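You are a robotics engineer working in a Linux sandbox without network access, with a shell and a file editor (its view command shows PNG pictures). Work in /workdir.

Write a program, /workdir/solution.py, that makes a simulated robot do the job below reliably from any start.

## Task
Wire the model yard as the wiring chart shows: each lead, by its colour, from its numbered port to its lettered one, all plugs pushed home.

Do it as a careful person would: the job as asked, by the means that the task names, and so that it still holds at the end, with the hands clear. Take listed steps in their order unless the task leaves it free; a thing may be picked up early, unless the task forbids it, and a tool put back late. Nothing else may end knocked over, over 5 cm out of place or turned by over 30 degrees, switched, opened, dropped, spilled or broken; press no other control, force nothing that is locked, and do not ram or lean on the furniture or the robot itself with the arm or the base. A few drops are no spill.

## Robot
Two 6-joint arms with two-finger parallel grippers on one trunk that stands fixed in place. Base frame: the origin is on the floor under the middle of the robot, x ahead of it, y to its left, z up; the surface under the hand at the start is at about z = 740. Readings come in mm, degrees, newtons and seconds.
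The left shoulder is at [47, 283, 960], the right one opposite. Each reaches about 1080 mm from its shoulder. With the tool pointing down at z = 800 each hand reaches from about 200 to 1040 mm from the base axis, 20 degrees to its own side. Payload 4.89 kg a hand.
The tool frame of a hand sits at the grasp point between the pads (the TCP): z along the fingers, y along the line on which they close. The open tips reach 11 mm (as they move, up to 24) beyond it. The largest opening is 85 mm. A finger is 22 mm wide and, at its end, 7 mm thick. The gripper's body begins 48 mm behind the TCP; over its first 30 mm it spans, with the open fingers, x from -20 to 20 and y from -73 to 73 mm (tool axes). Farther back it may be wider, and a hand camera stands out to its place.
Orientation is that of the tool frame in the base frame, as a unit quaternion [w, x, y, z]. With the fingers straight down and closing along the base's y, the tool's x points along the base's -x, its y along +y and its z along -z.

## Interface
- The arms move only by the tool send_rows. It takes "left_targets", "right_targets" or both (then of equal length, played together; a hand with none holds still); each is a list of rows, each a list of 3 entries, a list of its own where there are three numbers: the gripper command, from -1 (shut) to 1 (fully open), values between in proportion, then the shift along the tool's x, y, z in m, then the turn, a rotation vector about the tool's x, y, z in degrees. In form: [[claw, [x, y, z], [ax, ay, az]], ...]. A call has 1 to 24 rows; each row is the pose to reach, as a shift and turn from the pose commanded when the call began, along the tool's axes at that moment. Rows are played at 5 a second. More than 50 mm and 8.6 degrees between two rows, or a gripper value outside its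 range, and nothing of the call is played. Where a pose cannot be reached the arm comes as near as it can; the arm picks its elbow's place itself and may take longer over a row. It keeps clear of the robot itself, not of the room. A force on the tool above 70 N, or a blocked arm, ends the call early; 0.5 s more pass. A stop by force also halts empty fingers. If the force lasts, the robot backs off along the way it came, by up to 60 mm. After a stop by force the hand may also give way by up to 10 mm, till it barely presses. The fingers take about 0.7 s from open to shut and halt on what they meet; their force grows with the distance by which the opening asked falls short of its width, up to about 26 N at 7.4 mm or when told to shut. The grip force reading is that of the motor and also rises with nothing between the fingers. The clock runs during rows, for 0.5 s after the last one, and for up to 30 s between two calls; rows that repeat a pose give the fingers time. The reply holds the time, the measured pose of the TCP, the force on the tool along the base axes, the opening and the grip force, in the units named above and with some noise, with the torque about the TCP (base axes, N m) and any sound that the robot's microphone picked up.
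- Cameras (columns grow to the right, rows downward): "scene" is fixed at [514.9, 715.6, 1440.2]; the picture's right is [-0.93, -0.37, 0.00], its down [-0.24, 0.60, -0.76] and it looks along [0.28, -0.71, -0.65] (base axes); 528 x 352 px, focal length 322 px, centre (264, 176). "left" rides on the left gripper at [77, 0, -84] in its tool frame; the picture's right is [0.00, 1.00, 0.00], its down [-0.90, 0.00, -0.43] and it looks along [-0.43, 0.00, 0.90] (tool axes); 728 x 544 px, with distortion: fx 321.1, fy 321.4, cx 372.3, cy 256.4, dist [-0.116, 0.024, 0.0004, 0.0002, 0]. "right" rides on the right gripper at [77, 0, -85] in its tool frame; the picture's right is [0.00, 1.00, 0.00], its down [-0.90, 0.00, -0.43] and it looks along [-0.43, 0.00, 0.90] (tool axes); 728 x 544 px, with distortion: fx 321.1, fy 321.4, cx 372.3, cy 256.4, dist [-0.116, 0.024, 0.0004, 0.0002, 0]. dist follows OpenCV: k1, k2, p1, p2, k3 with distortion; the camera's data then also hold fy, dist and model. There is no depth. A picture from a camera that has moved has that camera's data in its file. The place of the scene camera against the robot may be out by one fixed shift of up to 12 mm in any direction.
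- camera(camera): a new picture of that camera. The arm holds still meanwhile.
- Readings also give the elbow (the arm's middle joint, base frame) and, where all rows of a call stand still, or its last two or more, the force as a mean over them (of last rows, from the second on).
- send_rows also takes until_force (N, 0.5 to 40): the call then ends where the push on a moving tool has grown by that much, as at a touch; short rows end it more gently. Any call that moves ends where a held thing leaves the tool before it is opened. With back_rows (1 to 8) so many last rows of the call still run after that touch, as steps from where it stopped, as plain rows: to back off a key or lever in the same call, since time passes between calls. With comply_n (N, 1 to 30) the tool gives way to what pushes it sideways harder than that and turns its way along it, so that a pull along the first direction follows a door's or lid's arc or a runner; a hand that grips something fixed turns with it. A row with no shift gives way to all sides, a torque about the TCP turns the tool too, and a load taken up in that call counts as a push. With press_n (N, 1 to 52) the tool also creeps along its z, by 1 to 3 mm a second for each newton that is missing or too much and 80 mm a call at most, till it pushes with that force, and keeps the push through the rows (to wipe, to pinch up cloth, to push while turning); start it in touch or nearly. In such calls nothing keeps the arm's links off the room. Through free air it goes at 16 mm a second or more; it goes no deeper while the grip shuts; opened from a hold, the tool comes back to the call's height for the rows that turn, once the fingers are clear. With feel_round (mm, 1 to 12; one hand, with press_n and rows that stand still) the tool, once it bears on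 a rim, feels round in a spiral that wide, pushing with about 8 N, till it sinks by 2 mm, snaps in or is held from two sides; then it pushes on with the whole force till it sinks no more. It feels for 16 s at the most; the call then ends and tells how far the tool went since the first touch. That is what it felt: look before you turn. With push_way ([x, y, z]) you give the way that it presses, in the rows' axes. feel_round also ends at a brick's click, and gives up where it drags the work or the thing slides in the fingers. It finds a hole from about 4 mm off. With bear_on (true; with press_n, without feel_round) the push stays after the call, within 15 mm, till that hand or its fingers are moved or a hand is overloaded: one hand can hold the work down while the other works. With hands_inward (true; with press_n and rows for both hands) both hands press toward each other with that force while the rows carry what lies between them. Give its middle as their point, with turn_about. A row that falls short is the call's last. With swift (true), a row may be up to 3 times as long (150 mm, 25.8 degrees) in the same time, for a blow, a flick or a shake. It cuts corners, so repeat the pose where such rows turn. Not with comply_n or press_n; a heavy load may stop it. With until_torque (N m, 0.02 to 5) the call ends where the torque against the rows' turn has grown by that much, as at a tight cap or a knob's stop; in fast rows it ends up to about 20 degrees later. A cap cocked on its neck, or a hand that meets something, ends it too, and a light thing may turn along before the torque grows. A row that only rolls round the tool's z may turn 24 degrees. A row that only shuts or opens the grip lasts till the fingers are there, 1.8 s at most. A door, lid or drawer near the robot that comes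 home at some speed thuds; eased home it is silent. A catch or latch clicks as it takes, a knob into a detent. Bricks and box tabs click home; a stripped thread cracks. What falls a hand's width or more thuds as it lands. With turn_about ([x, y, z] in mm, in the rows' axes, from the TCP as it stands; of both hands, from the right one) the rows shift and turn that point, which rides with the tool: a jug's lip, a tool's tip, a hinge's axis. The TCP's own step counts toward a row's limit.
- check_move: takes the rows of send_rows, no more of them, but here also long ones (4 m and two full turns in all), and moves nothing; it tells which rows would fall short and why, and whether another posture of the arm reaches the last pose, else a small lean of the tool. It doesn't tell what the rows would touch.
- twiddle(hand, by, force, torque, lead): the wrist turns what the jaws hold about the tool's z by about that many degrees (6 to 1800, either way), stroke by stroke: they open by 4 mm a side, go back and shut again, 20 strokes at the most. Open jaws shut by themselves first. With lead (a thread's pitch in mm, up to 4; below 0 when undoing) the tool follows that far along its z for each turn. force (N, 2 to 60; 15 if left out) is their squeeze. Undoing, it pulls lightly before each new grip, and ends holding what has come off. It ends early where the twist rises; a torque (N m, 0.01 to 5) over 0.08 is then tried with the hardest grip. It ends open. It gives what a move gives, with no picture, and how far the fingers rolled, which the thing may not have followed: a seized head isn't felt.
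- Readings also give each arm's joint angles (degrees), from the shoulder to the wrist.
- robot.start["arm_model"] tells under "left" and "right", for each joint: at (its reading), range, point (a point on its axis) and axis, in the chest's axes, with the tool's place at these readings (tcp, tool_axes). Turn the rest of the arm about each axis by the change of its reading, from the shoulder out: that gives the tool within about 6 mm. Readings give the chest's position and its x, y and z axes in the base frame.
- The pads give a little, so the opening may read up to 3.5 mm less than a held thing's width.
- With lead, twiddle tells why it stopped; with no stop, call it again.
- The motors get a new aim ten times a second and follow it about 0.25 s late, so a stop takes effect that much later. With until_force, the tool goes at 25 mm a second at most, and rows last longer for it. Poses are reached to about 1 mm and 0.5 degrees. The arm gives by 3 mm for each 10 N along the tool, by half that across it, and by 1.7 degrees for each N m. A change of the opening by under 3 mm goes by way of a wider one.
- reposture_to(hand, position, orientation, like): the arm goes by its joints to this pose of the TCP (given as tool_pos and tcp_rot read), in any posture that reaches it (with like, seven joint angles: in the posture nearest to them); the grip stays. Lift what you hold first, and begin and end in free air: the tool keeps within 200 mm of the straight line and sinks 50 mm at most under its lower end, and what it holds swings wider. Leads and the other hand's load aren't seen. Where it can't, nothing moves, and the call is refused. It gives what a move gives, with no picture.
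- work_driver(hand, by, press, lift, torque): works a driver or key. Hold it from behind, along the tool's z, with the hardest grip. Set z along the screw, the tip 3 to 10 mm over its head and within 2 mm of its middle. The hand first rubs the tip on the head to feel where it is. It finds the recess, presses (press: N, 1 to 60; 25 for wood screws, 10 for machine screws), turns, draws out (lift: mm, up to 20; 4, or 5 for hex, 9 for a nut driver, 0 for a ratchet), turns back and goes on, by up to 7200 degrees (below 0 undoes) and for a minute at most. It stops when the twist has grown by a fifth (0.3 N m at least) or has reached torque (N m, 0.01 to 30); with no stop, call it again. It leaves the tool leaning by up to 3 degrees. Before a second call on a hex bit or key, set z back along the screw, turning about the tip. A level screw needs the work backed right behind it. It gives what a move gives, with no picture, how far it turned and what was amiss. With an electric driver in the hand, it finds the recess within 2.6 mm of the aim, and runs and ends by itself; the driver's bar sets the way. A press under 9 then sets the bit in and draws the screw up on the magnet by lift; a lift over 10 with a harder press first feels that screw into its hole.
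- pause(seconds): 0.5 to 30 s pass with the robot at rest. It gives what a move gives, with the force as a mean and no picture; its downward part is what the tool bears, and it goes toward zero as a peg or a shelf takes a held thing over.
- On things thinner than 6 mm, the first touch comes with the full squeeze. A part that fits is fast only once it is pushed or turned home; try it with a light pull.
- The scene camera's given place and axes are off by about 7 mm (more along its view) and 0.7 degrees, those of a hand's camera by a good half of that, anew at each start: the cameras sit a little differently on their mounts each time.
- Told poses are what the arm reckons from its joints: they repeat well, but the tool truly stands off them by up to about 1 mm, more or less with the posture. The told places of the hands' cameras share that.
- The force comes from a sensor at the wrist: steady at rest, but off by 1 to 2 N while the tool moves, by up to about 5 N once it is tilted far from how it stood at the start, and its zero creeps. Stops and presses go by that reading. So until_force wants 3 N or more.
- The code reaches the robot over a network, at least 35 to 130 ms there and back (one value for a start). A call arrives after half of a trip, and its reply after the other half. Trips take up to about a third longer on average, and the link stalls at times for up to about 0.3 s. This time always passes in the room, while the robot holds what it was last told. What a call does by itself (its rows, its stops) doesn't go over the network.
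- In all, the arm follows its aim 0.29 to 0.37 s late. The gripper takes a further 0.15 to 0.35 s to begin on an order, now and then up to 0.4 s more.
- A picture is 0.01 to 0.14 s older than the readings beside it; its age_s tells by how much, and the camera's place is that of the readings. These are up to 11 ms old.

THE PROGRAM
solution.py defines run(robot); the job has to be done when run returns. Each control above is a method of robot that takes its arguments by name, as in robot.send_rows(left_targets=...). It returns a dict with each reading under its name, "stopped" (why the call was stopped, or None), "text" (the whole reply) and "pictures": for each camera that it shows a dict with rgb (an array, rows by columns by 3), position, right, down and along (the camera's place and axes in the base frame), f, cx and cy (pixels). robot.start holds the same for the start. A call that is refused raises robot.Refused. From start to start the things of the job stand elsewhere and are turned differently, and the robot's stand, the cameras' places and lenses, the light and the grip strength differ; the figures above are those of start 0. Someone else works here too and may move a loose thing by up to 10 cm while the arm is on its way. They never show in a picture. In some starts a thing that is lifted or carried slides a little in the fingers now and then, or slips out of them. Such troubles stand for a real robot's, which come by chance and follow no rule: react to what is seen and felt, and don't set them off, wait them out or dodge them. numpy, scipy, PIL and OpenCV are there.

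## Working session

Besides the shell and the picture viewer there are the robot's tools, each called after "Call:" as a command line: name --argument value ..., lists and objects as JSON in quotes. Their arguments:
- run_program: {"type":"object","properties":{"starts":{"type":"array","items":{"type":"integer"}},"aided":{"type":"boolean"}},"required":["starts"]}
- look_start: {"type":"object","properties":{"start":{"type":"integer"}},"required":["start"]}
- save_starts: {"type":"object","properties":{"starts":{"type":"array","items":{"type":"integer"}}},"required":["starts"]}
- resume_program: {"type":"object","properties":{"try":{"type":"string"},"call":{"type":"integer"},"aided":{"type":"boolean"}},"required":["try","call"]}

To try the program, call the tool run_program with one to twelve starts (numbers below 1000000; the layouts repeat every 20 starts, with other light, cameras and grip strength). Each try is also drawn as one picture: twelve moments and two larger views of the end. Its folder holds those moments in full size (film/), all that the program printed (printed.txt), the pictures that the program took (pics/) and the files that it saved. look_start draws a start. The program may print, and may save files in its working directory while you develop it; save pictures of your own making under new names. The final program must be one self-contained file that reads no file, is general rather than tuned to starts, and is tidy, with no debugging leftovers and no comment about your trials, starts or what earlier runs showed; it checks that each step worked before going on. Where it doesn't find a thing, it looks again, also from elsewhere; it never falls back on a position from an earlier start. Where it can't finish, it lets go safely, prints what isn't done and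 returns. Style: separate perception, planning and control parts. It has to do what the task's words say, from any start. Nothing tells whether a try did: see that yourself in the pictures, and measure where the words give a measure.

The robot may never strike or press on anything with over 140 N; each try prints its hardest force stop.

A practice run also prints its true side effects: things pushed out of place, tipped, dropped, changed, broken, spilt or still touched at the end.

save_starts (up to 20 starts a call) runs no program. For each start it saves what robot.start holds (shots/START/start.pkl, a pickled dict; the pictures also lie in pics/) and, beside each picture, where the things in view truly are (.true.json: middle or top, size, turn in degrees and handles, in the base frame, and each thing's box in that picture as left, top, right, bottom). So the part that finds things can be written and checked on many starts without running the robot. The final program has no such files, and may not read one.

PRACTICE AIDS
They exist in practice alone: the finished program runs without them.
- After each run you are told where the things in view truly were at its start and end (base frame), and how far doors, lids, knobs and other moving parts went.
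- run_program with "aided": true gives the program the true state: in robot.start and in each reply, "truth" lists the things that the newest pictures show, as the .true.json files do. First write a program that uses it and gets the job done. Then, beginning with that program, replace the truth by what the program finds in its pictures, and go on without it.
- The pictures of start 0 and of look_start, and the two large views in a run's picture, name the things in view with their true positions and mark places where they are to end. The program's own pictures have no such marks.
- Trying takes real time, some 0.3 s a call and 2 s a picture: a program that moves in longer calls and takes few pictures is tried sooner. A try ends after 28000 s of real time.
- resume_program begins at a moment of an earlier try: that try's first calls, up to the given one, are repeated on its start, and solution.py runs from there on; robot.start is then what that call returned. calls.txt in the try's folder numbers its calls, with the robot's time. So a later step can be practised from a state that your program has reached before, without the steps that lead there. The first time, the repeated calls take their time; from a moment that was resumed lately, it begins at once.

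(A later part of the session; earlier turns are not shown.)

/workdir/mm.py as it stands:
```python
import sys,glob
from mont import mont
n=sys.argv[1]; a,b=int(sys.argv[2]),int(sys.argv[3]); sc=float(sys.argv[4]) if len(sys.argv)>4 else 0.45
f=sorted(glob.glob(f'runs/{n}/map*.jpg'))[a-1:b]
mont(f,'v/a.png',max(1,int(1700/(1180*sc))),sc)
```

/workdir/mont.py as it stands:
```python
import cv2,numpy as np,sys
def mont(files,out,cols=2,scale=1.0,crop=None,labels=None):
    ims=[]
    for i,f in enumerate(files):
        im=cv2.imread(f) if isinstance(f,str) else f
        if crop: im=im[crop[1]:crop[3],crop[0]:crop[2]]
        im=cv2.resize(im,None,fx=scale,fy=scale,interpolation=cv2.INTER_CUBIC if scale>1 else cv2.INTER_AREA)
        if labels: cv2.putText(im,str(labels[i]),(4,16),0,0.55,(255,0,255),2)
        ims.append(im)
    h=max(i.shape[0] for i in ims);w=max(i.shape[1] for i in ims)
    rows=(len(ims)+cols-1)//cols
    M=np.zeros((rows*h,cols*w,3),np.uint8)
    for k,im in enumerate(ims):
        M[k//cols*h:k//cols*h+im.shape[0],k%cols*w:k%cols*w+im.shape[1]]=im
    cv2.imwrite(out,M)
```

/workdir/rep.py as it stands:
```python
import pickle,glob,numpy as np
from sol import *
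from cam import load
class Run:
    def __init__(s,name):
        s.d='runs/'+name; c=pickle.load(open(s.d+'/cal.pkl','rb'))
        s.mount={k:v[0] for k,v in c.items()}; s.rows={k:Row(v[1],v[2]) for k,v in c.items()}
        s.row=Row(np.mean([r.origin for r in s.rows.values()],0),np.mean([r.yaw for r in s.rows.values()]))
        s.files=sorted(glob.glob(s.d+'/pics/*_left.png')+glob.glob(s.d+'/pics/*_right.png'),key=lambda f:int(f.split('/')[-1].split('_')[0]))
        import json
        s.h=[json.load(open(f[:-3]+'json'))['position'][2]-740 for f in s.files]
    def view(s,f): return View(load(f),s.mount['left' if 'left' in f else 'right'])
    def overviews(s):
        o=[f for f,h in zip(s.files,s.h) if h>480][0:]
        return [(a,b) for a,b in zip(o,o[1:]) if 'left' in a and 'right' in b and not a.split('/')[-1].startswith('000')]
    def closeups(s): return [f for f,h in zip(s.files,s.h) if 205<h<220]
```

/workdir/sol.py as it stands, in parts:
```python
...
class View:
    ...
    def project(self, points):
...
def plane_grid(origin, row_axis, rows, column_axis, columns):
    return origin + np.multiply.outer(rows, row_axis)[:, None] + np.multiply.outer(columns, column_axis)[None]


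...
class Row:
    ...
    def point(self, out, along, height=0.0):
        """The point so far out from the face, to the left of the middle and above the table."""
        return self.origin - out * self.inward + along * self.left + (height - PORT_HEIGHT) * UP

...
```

View /workdir/v/a.png

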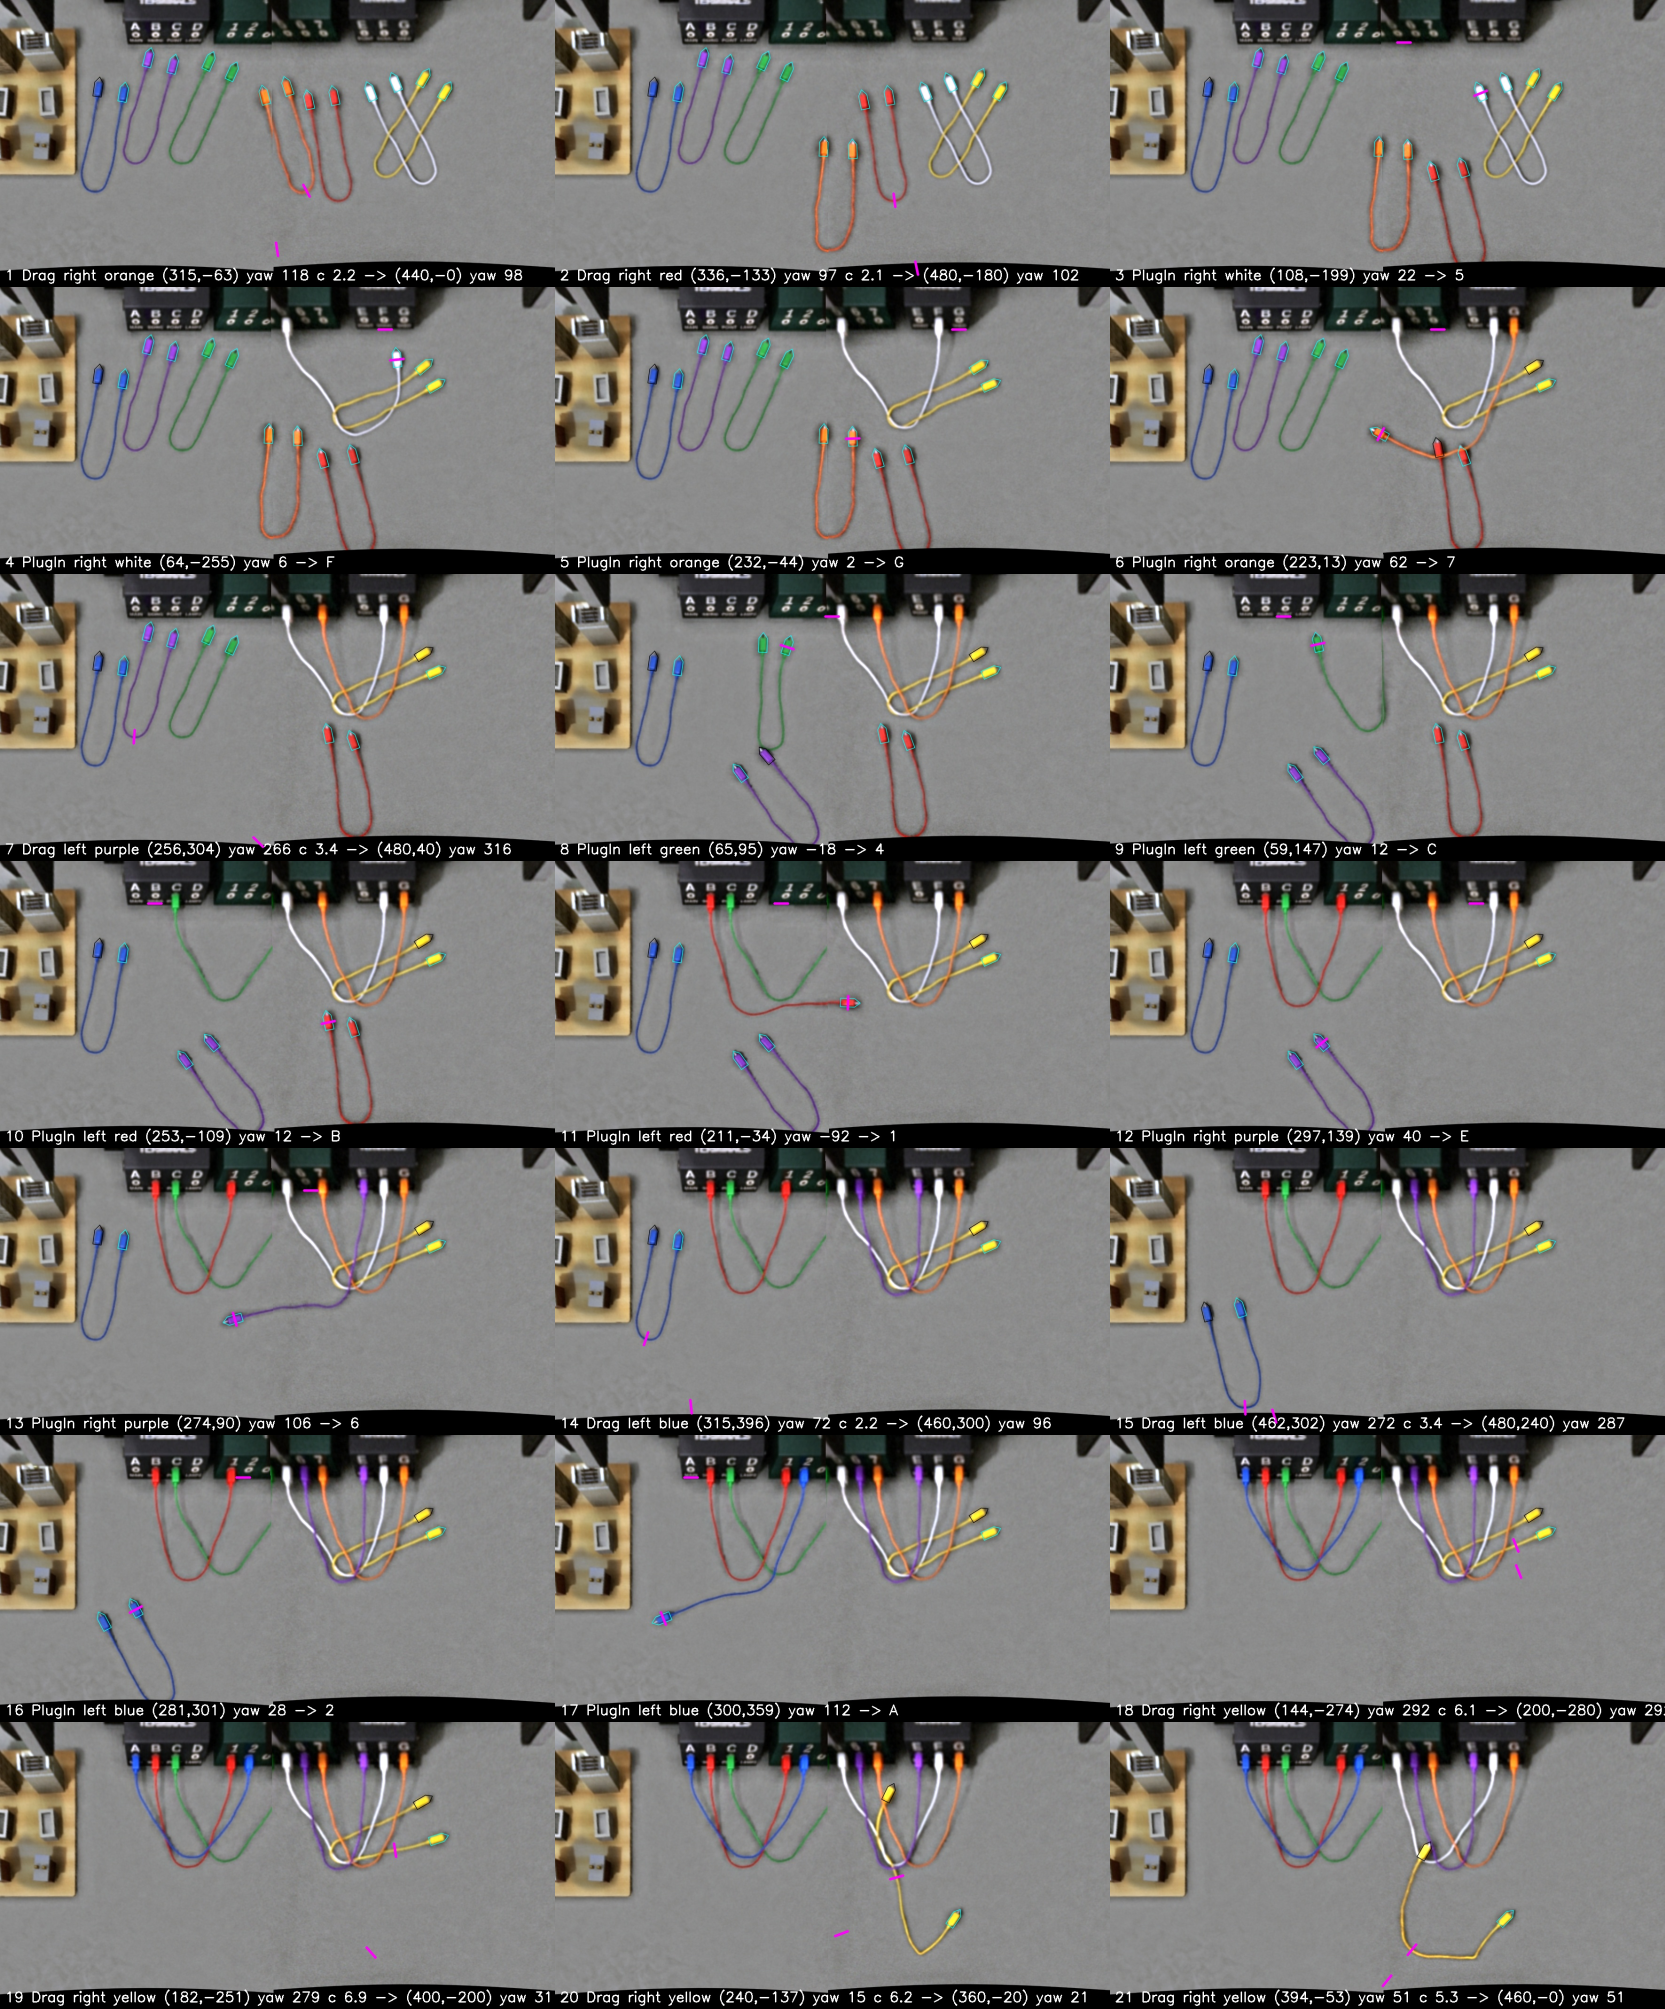

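```bash
cd /workdir && for k in 61 65; do echo == $k; grep -v '^   ' runs/007_start$k/log.txt | grep -v "^{" | cut -c1-110 | awk '/^SETBACK/{printf " !%s", substr($0,13,28); next}{printf "\n%s",$0}' | head -48; done; python mm.py 007_start61 1 32 0.36
```

```text
== 61

misfit 0.13
misfit 0.1
STEP 1 Drag left blue (359,243) yaw 278 c 2.6 -> (480,80) yaw 310
STEP 2 Drag left purple (298,192) yaw 52 c 3.3 -> (380,420) yaw 4
STEP 3 PlugIn left red (119,-77) yaw 22 -> B
STEP 4 PlugIn left red (122,-85) yaw -62 -> 1
STEP 5 PlugIn right white (140,-175) yaw -2 -> 5
STEP 6 PlugIn right white (120,-225) yaw -32 -> F
STEP 7 Drag left orange (185,172) yaw 24 c 3.5 -> (480,160) yaw 58
STEP 8 PlugIn left green (278,91) yaw 100 -> C
STEP 9 PlugIn left green (124,16) yaw -26 -> 4
STEP 10 PlugIn right yellow (71,-276) yaw 4 -> D
STEP 11 Drag right yellow (128,-139) yaw 97 c 3.7 -> (260,80) yaw 119
STEP 12 PlugIn left yellow (197,-41) yaw -50 -> 3
STEP 13 Drag left purple (343,256) yaw 303 c 5.6 -> (340,400) yaw 276 !fingers closed to 1.2 mm on 
STEP 14 PlugIn left purple (225,298) yaw -36 -> 6
STEP 15 Drag left purple (210,149) yaw 312 c 6.8 -> (280,40) yaw 312
STEP 16 Drag left purple (244,95) yaw 314 c 7.7 -> (280,20) yaw 314 !fingers closed to 1.2 mm on 
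STEP 17 Drag left purple (159,85) yaw 2 c 8.0 -> (220,-20) yaw 2
STEP 18 Drag left purple (289,34) yaw 269 c 8.8 -> (300,-20) yaw 269 !fingers closed to 1.2 mm on 
STEP 19 Drag right blue (430,119) yaw 29 c 5.8 -> (480,-200) yaw 81
STEP 20 Drag right purple (351,-28) yaw 353 c 9.3 -> (340,-120) yaw 353
STEP 21 Drag right purple (363,-94) yaw 337 c 7.0 -> (260,-220) yaw 292 !fingers closed to 1.5 mm on 
STEP 22 Drag right purple (349,-96) yaw 343 c 10.6 -> (320,-200) yaw 343
STEP 23 Drag right orange (381,-205) yaw 263 c 5.0 -> (320,-400) yaw 288
STEP 24 Drag right purple (295,-309) yaw 33 c 8.2 -> (260,-0) yaw 64
STEP 25 Drag left purple (258,-26) yaw 47 c 8.5 -> (280,120) yaw 72 !fingers closed to 1.5 mm on 
STEP 26 Drag left purple (248,-16) yaw 231 c 8.6 -> (280,120) yaw 261 !fingers closed to 1.2 mm on 
STEP 27 Drag left purple (268,-38) yaw 235 c 8.5 -> (280,100) yaw 253 !fingers closed to 1.5 mm on 
STEP 28 Drag right orange (297,-223) yaw 86 c 5.5 -> (340,-260) yaw 70
STEP 29 Drag left purple (239,-5) yaw 41 c 8.6 -> (260,80) yaw 65 !fingers closed to 1.5 mm on 
STEP 30 PlugIn right orange (375,-244) yaw 88 -> 7
STEP 31 PlugIn right orange (292,-184) yaw 140 -> G
STEP 32 Drag right blue (476,-76) yaw 78 c 9.0 -> (480,-20) yaw 78
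STEP 33 PlugIn left blue (456,47) yaw 72 -> A
STEP 34 PlugIn left blue (307,60) yaw -108 -> 2
STEP 35 Drag right purple (278,-63) yaw 82 c 12.4 -> (260,20) yaw 82 !fingers closed to 1.2 mm on 
STEP 36 Drag right purple (278,-49) yaw 75 c 12.5 -> (260,20) yaw 75 !fingers closed to 1.5 mm on 
STEP 37 None
STEP 38 Drag left purple (265,-26) yaw 48 c 8.5 -> (280,120) yaw 68 !fingers closed to 1.5 mm on 
STEP 39 Drag right purple (274,-38) yaw 57 c 8.5 -> (260,100) yaw 62 !fingers closed to 1.2 mm on 
STEP 40 Drag left purple (257,-15) yaw 51 c 8.5 -> (260,140) yaw 69
STEP 41 PlugIn right purple (286,39) yaw -82 -> E
STEP 42 PlugIn left red (348,-334) yaw 164 -> B
STEP 43 Drag left red (122,57) yaw 259 c 6.4 -> (160,100) yaw 259 !fingers closed to 1.5 mm on 
STEP 44 Drag left red (119,70) yaw 257 c 6.2 -> (160,100) yaw 257 !fingers closed to 1.5 mm on 
STEP 45 Drag left red (104,118) yaw 70 c 6.7 -> (160,140) yaw 70 !red cord can't be taken wher
== 65

misfit 0.16
misfit 0.18
STEP 1 Drag right white (273,-104) yaw 62 c 2.0 -> (480,-100) yaw 81
STEP 2 Drag left red (259,-50) yaw 85 c 3.3 -> (420,320) yaw 40
STEP 3 PlugIn right white (265,-101) yaw -8 -> 5
STEP 4 PlugIn right white (276,-191) yaw -84 -> F
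STEP 5 Drag left purple (271,301) yaw 68 c 2.2 -> (420,380) yaw 64
STEP 6 PlugIn right purple (242,260) yaw -20 -> E
STEP 7 Drag right purple (277,50) yaw 308 c 3.7 -> (260,-180) yaw 283 !fingers closed to 0.0 mm on 
STEP 8 Drag right purple (269,39) yaw 123 c 3.7 -> (260,-220) yaw 96
STEP 9 Drag left blue (220,392) yaw 326 c 3.3 -> (420,300) yaw 348
STEP 10 Drag left blue (447,337) yaw 267 c 3.8 -> (480,260) yaw 285
STEP 11 PlugIn left blue (296,308) yaw 24 -> 2
STEP 12 PlugIn left blue (292,365) yaw 116 -> A
STEP 13 Drag right red (288,-87) yaw 314 c 5.0 -> (460,-120) yaw 327 !red cord can't be taken wher
STEP 14 Drag right purple (268,-153) yaw 91 c 8.3 -> (260,-240) yaw 91
STEP 15 Drag right purple (266,-229) yaw 83 c 6.9 -> (340,-260) yaw 40
STEP 16 PlugIn right purple (319,-222) yaw 92 -> 6
STEP 17 Drag left red (311,-2) yaw 21 c 5.3 -> (400,200) yaw 30
STEP 18 Drag right orange (330,-11) yaw 281 c 2.9 -> (480,-260) yaw 316
STEP 19 Drag right yellow (382,-312) yaw 86 c 2.8 -> (480,-200) yaw 63
STEP 20 PlugIn left yellow (273,-261) yaw -24 -> D
STEP 21 PlugIn left yellow (244,-160) yaw -108 -> 3
STEP 22 Drag right green (446,-150) yaw 46 c 5.3 -> (260,-420) yaw 113
STEP 23 Drag right red (334,-120) yaw 117 c 6.2 -> (280,-160) yaw 48
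STEP 24 Drag right orange (260,-364) yaw 102 c 5.8 -> (420,-420) yaw 30
STEP 25 PlugIn right orange (306,-332) yaw 50 -> G
STEP 26 PlugIn right orange (343,-327) yaw 134 -> 7
STEP 27 Drag right green (190,-458) yaw 356 c 5.5 -> (460,-420) yaw 293
STEP 28 Drag right red (296,-209) yaw 297 c 5.6 -> (360,-280) yaw 300
STEP 29 Drag right red (328,-282) yaw 329 c 6.3 -> (380,-340) yaw 328
STEP 30 PlugIn right green (254,-364) yaw 24 -> 4
STEP 31 PlugIn left green (344,-258) yaw -174 -> C
STEP 32 PlugIn left red (394,-127) yaw 74 -> 1
STEP 33 Drag left red (159,-211) yaw 71 c 4.2 -> (280,260) yaw 97 !red cord can't be taken wher
STEP 34 Drag right red (163,-223) yaw 74 c 4.2 -> (280,260) yaw 98
STEP 35 PlugIn left red (271,-216) yaw -140 -> B
STEP 36 Drag right orange (130,-59) yaw 104 c 6.6 -> (160,-100) yaw 104
STEP 37 Drag right orange (153,-80) yaw 105 c 8.0 -> (220,-180) yaw 105
STEP 38 Drag right orange (209,-215) yaw 349 c 5.3 -> (240,-260) yaw 376
STEP 39 PlugIn right orange (168,-235) yaw 14 -> 7
STEP 40 Drag left red (234,55) yaw 268 c 6.1 -> (300,60) yaw 268
STEP 41 PlugIn right orange (128,-66) yaw -56 -> G !plug doesn't go into port G
STEP 42 Drag right red (150,-122) yaw 5 c 7.6 -> (360,-80) yaw 5 !red cord can't be taken wher
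STEP 43 Drag right red (136,-119) yaw 20 c 7.5 -> (200,-100) yaw 20
STEP 44 Drag right red (167,-104) yaw 19 c 8.6 -> (380,-160) yaw 19 !red cord can't be taken wher
STEP 45 Drag right red (154,-97) yaw 34 c 8.5 -> (320,-100) yaw 34 !red cord can't be taken wher
```

View /workdir/v/a.png

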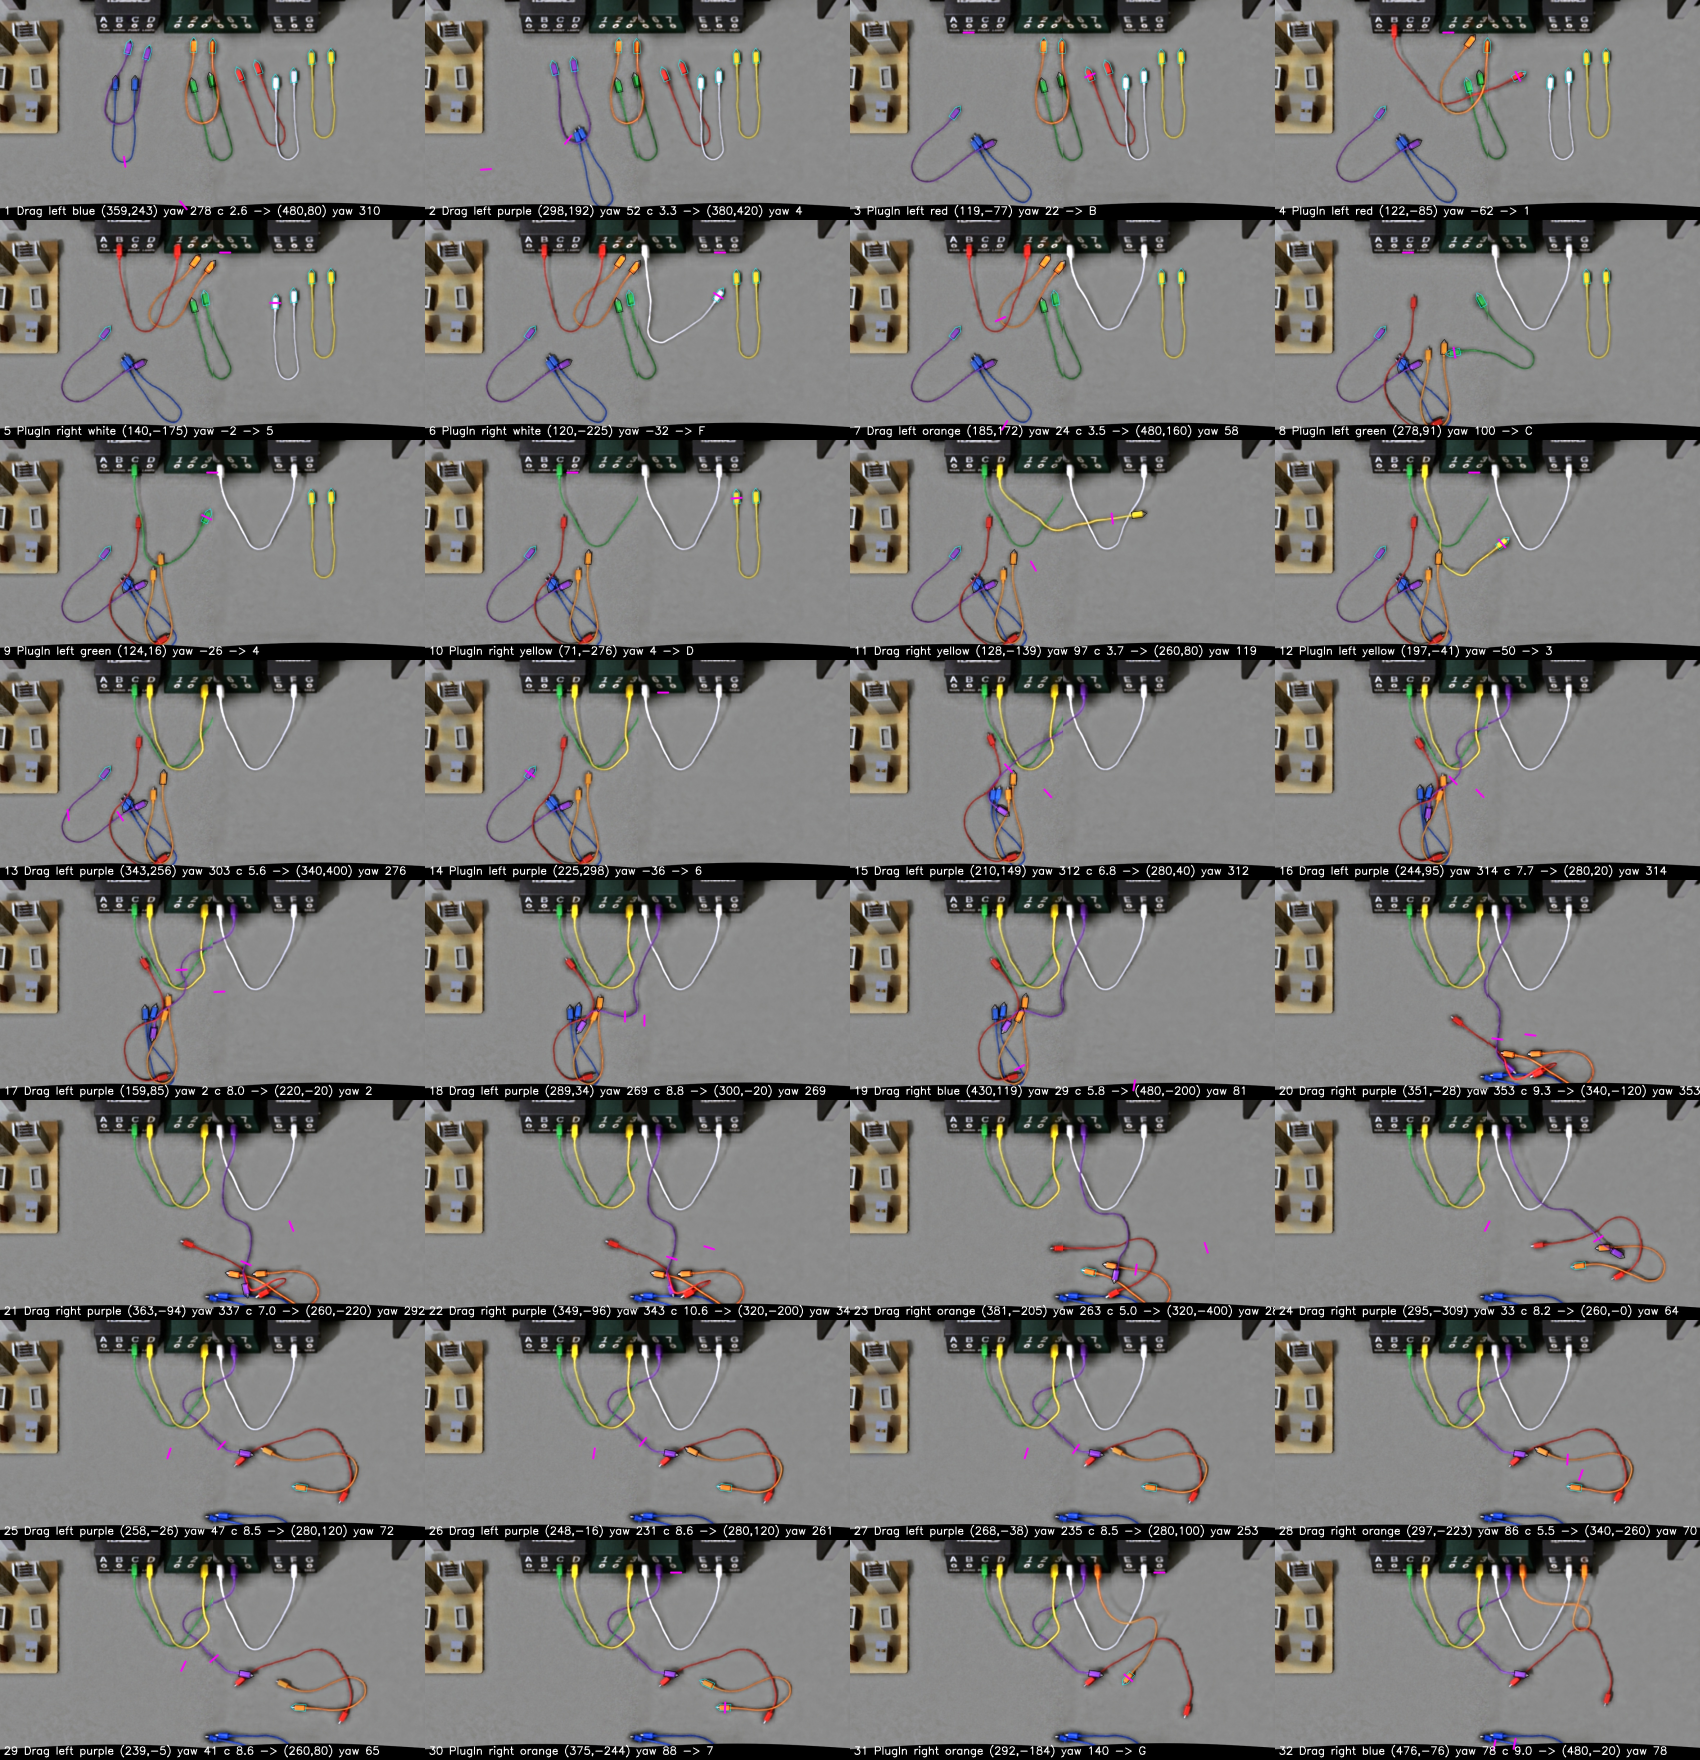

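```bash
cd /workdir && grep -A8 "^STEP 7 " runs/007_start61/log.txt | cut -c1-150; grep -h pop runs/007*/log.txt | cut -c1-150; grep -h " w " runs/007*/log.txt | grep -v TOUCH | awk '{for(i=1;i<=NF;i++) if($i=="w") print $(i+1)}' | sort -n | uniq -c | tr '\n' ';'; python mm.py 007_start65 1 36 0.36
```

```text
STEP 7 Drag left orange (185,172) yaw 24 c 3.5 -> (480,160) yaw 58
   126 left 240.6 [557.3, 172.0, 764.1] F [-0.1, 0.1, 0.8] w 18.0 TOUCH []
   128 left 243.2 [557.5, 172.0, 765.1] F [-0.4, 0.4, 1.1] w 2.5 None []
   129 left 247.4 [261.0, 159.5, 766.7] F [0.1, -0.4, 0.2] w 2.0 None ['heard: pop, pop']
STEP 8 PlugIn left green (278,91) yaw 100 -> C
   141 left 268.7 [462.3, 90.7, 768.4] F [0.3, 0.5, 0.6] w 14.0 None []
   142 left 273.4 [705.0, 220.0, 796.3] F [0.1, 1.0, 0.5] w 14.0 None []
   143 left 275.9 [723.0, 220.1, 795.6] F [-15.0, 1.3, 0.8] w 14.0 None ['heard: snap']
STEP 9 PlugIn left green (124,16) yaw -26 -> 4
   129 left 247.4 [261.0, 159.5, 766.7] F [0.1, -0.4, 0.2] w 2.0 None ['heard: pop, pop']
   538 right 1024.9 [586.7, -273.4, 1190.0] F [-0.1, 1.0, -0.6] w 84.7 None ['heard: pop']
   595 right 1132.9 [586.1, -272.8, 1189.6] F [0.1, 0.9, -0.3] w 85.2 None ['heard: pop, pop, pop']
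      1 0.0;      8 1.2;     13 1.5;      2 1.7;     11 1.9;     35 2.0;     16 2.3;     32 2.4;     21 2.5;     15 2.7;     10 2.8;     54 2.9;      1 7.5;    156 13.9;    173 14.0;     57 14.1;      2 14.4;      1 84.7;      1 85.2;
```

View /workdir/v/a.png

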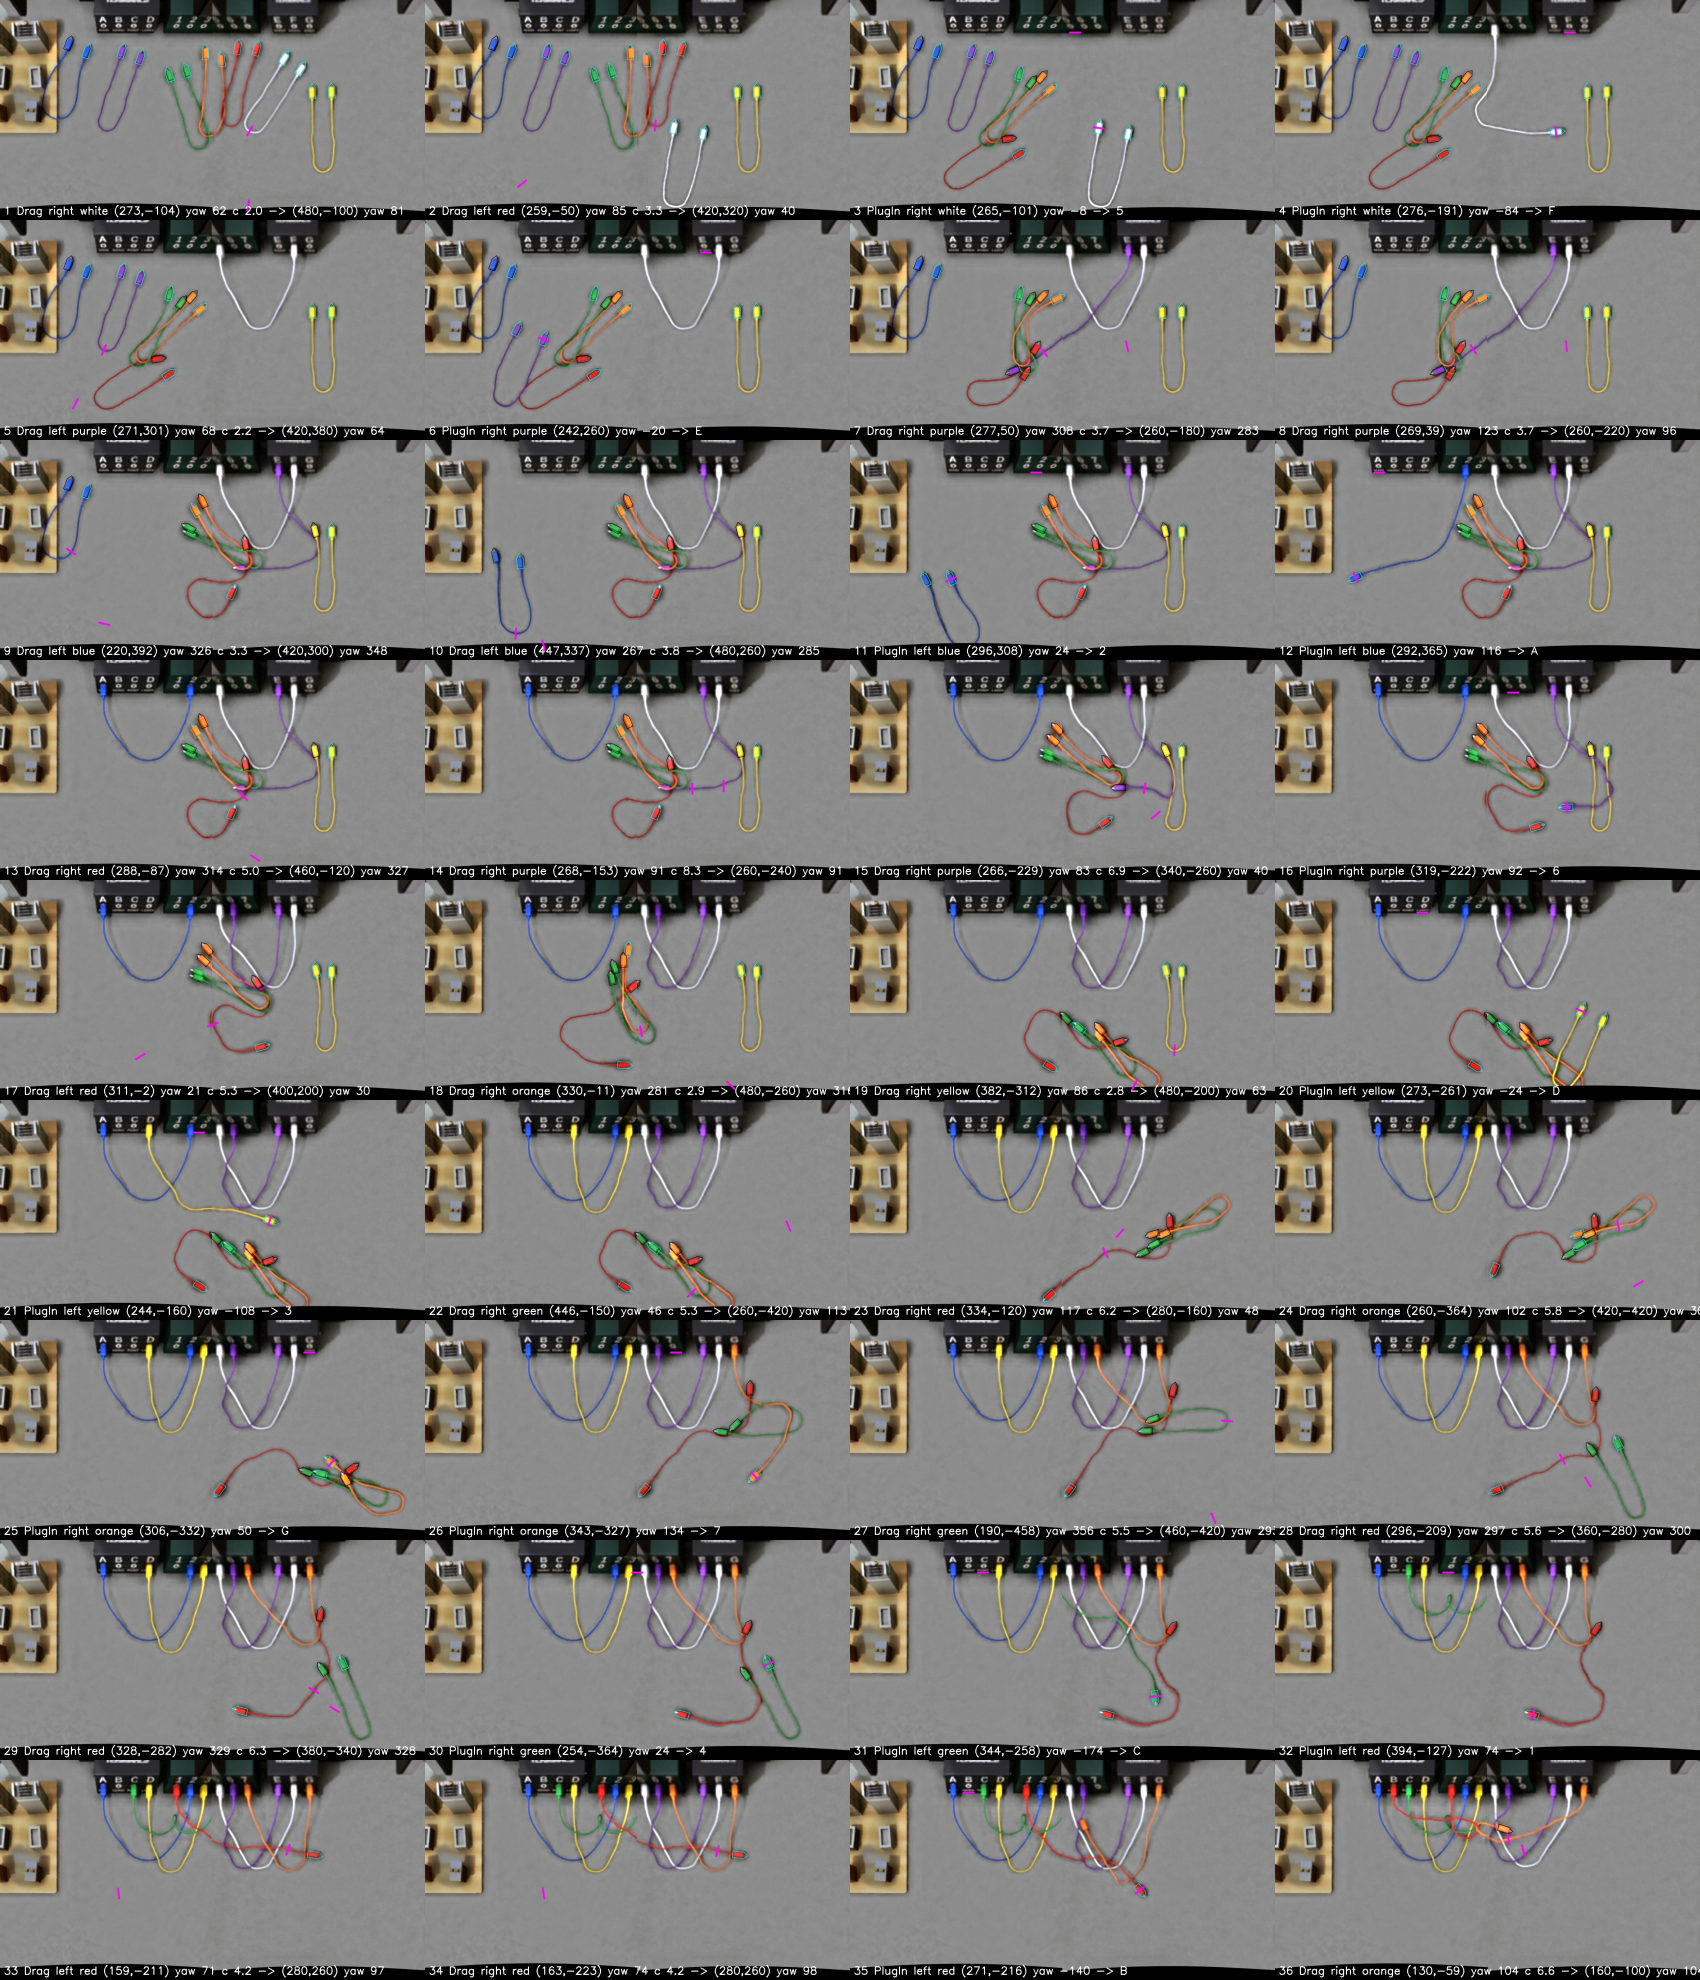

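```bash
cd /workdir && cat > t.py <<'E'
from rep import *
from mont import mont
ims=[]
for n in (60,61,62,65,77,79):
    r=Run(f'007_start{n}'); a,b=r.overviews()[0]
    outs=np.arange(20,380,0.5); al=np.arange(430,-420,-0.5)
    g=plane_grid(r.row.point(0,0,5),-r.row.inward,outs,r.row.left,al)
    A=r.view(a);B=r.view(b)
    def s(v): return cv2.remap(v.rgb,v.project(g).astype('f4'),None,cv2.INTER_CUBIC)
    im=np.where((al>0)[None,:,None],s(A),s(B))
    ims.append(im[...,::-1].copy())
mont(ims[:3],'v/a.png',1,0.9); mont(ims[3:],'v/b.png',1,0.9)
E
python t.py
```

```text
(no output)
```

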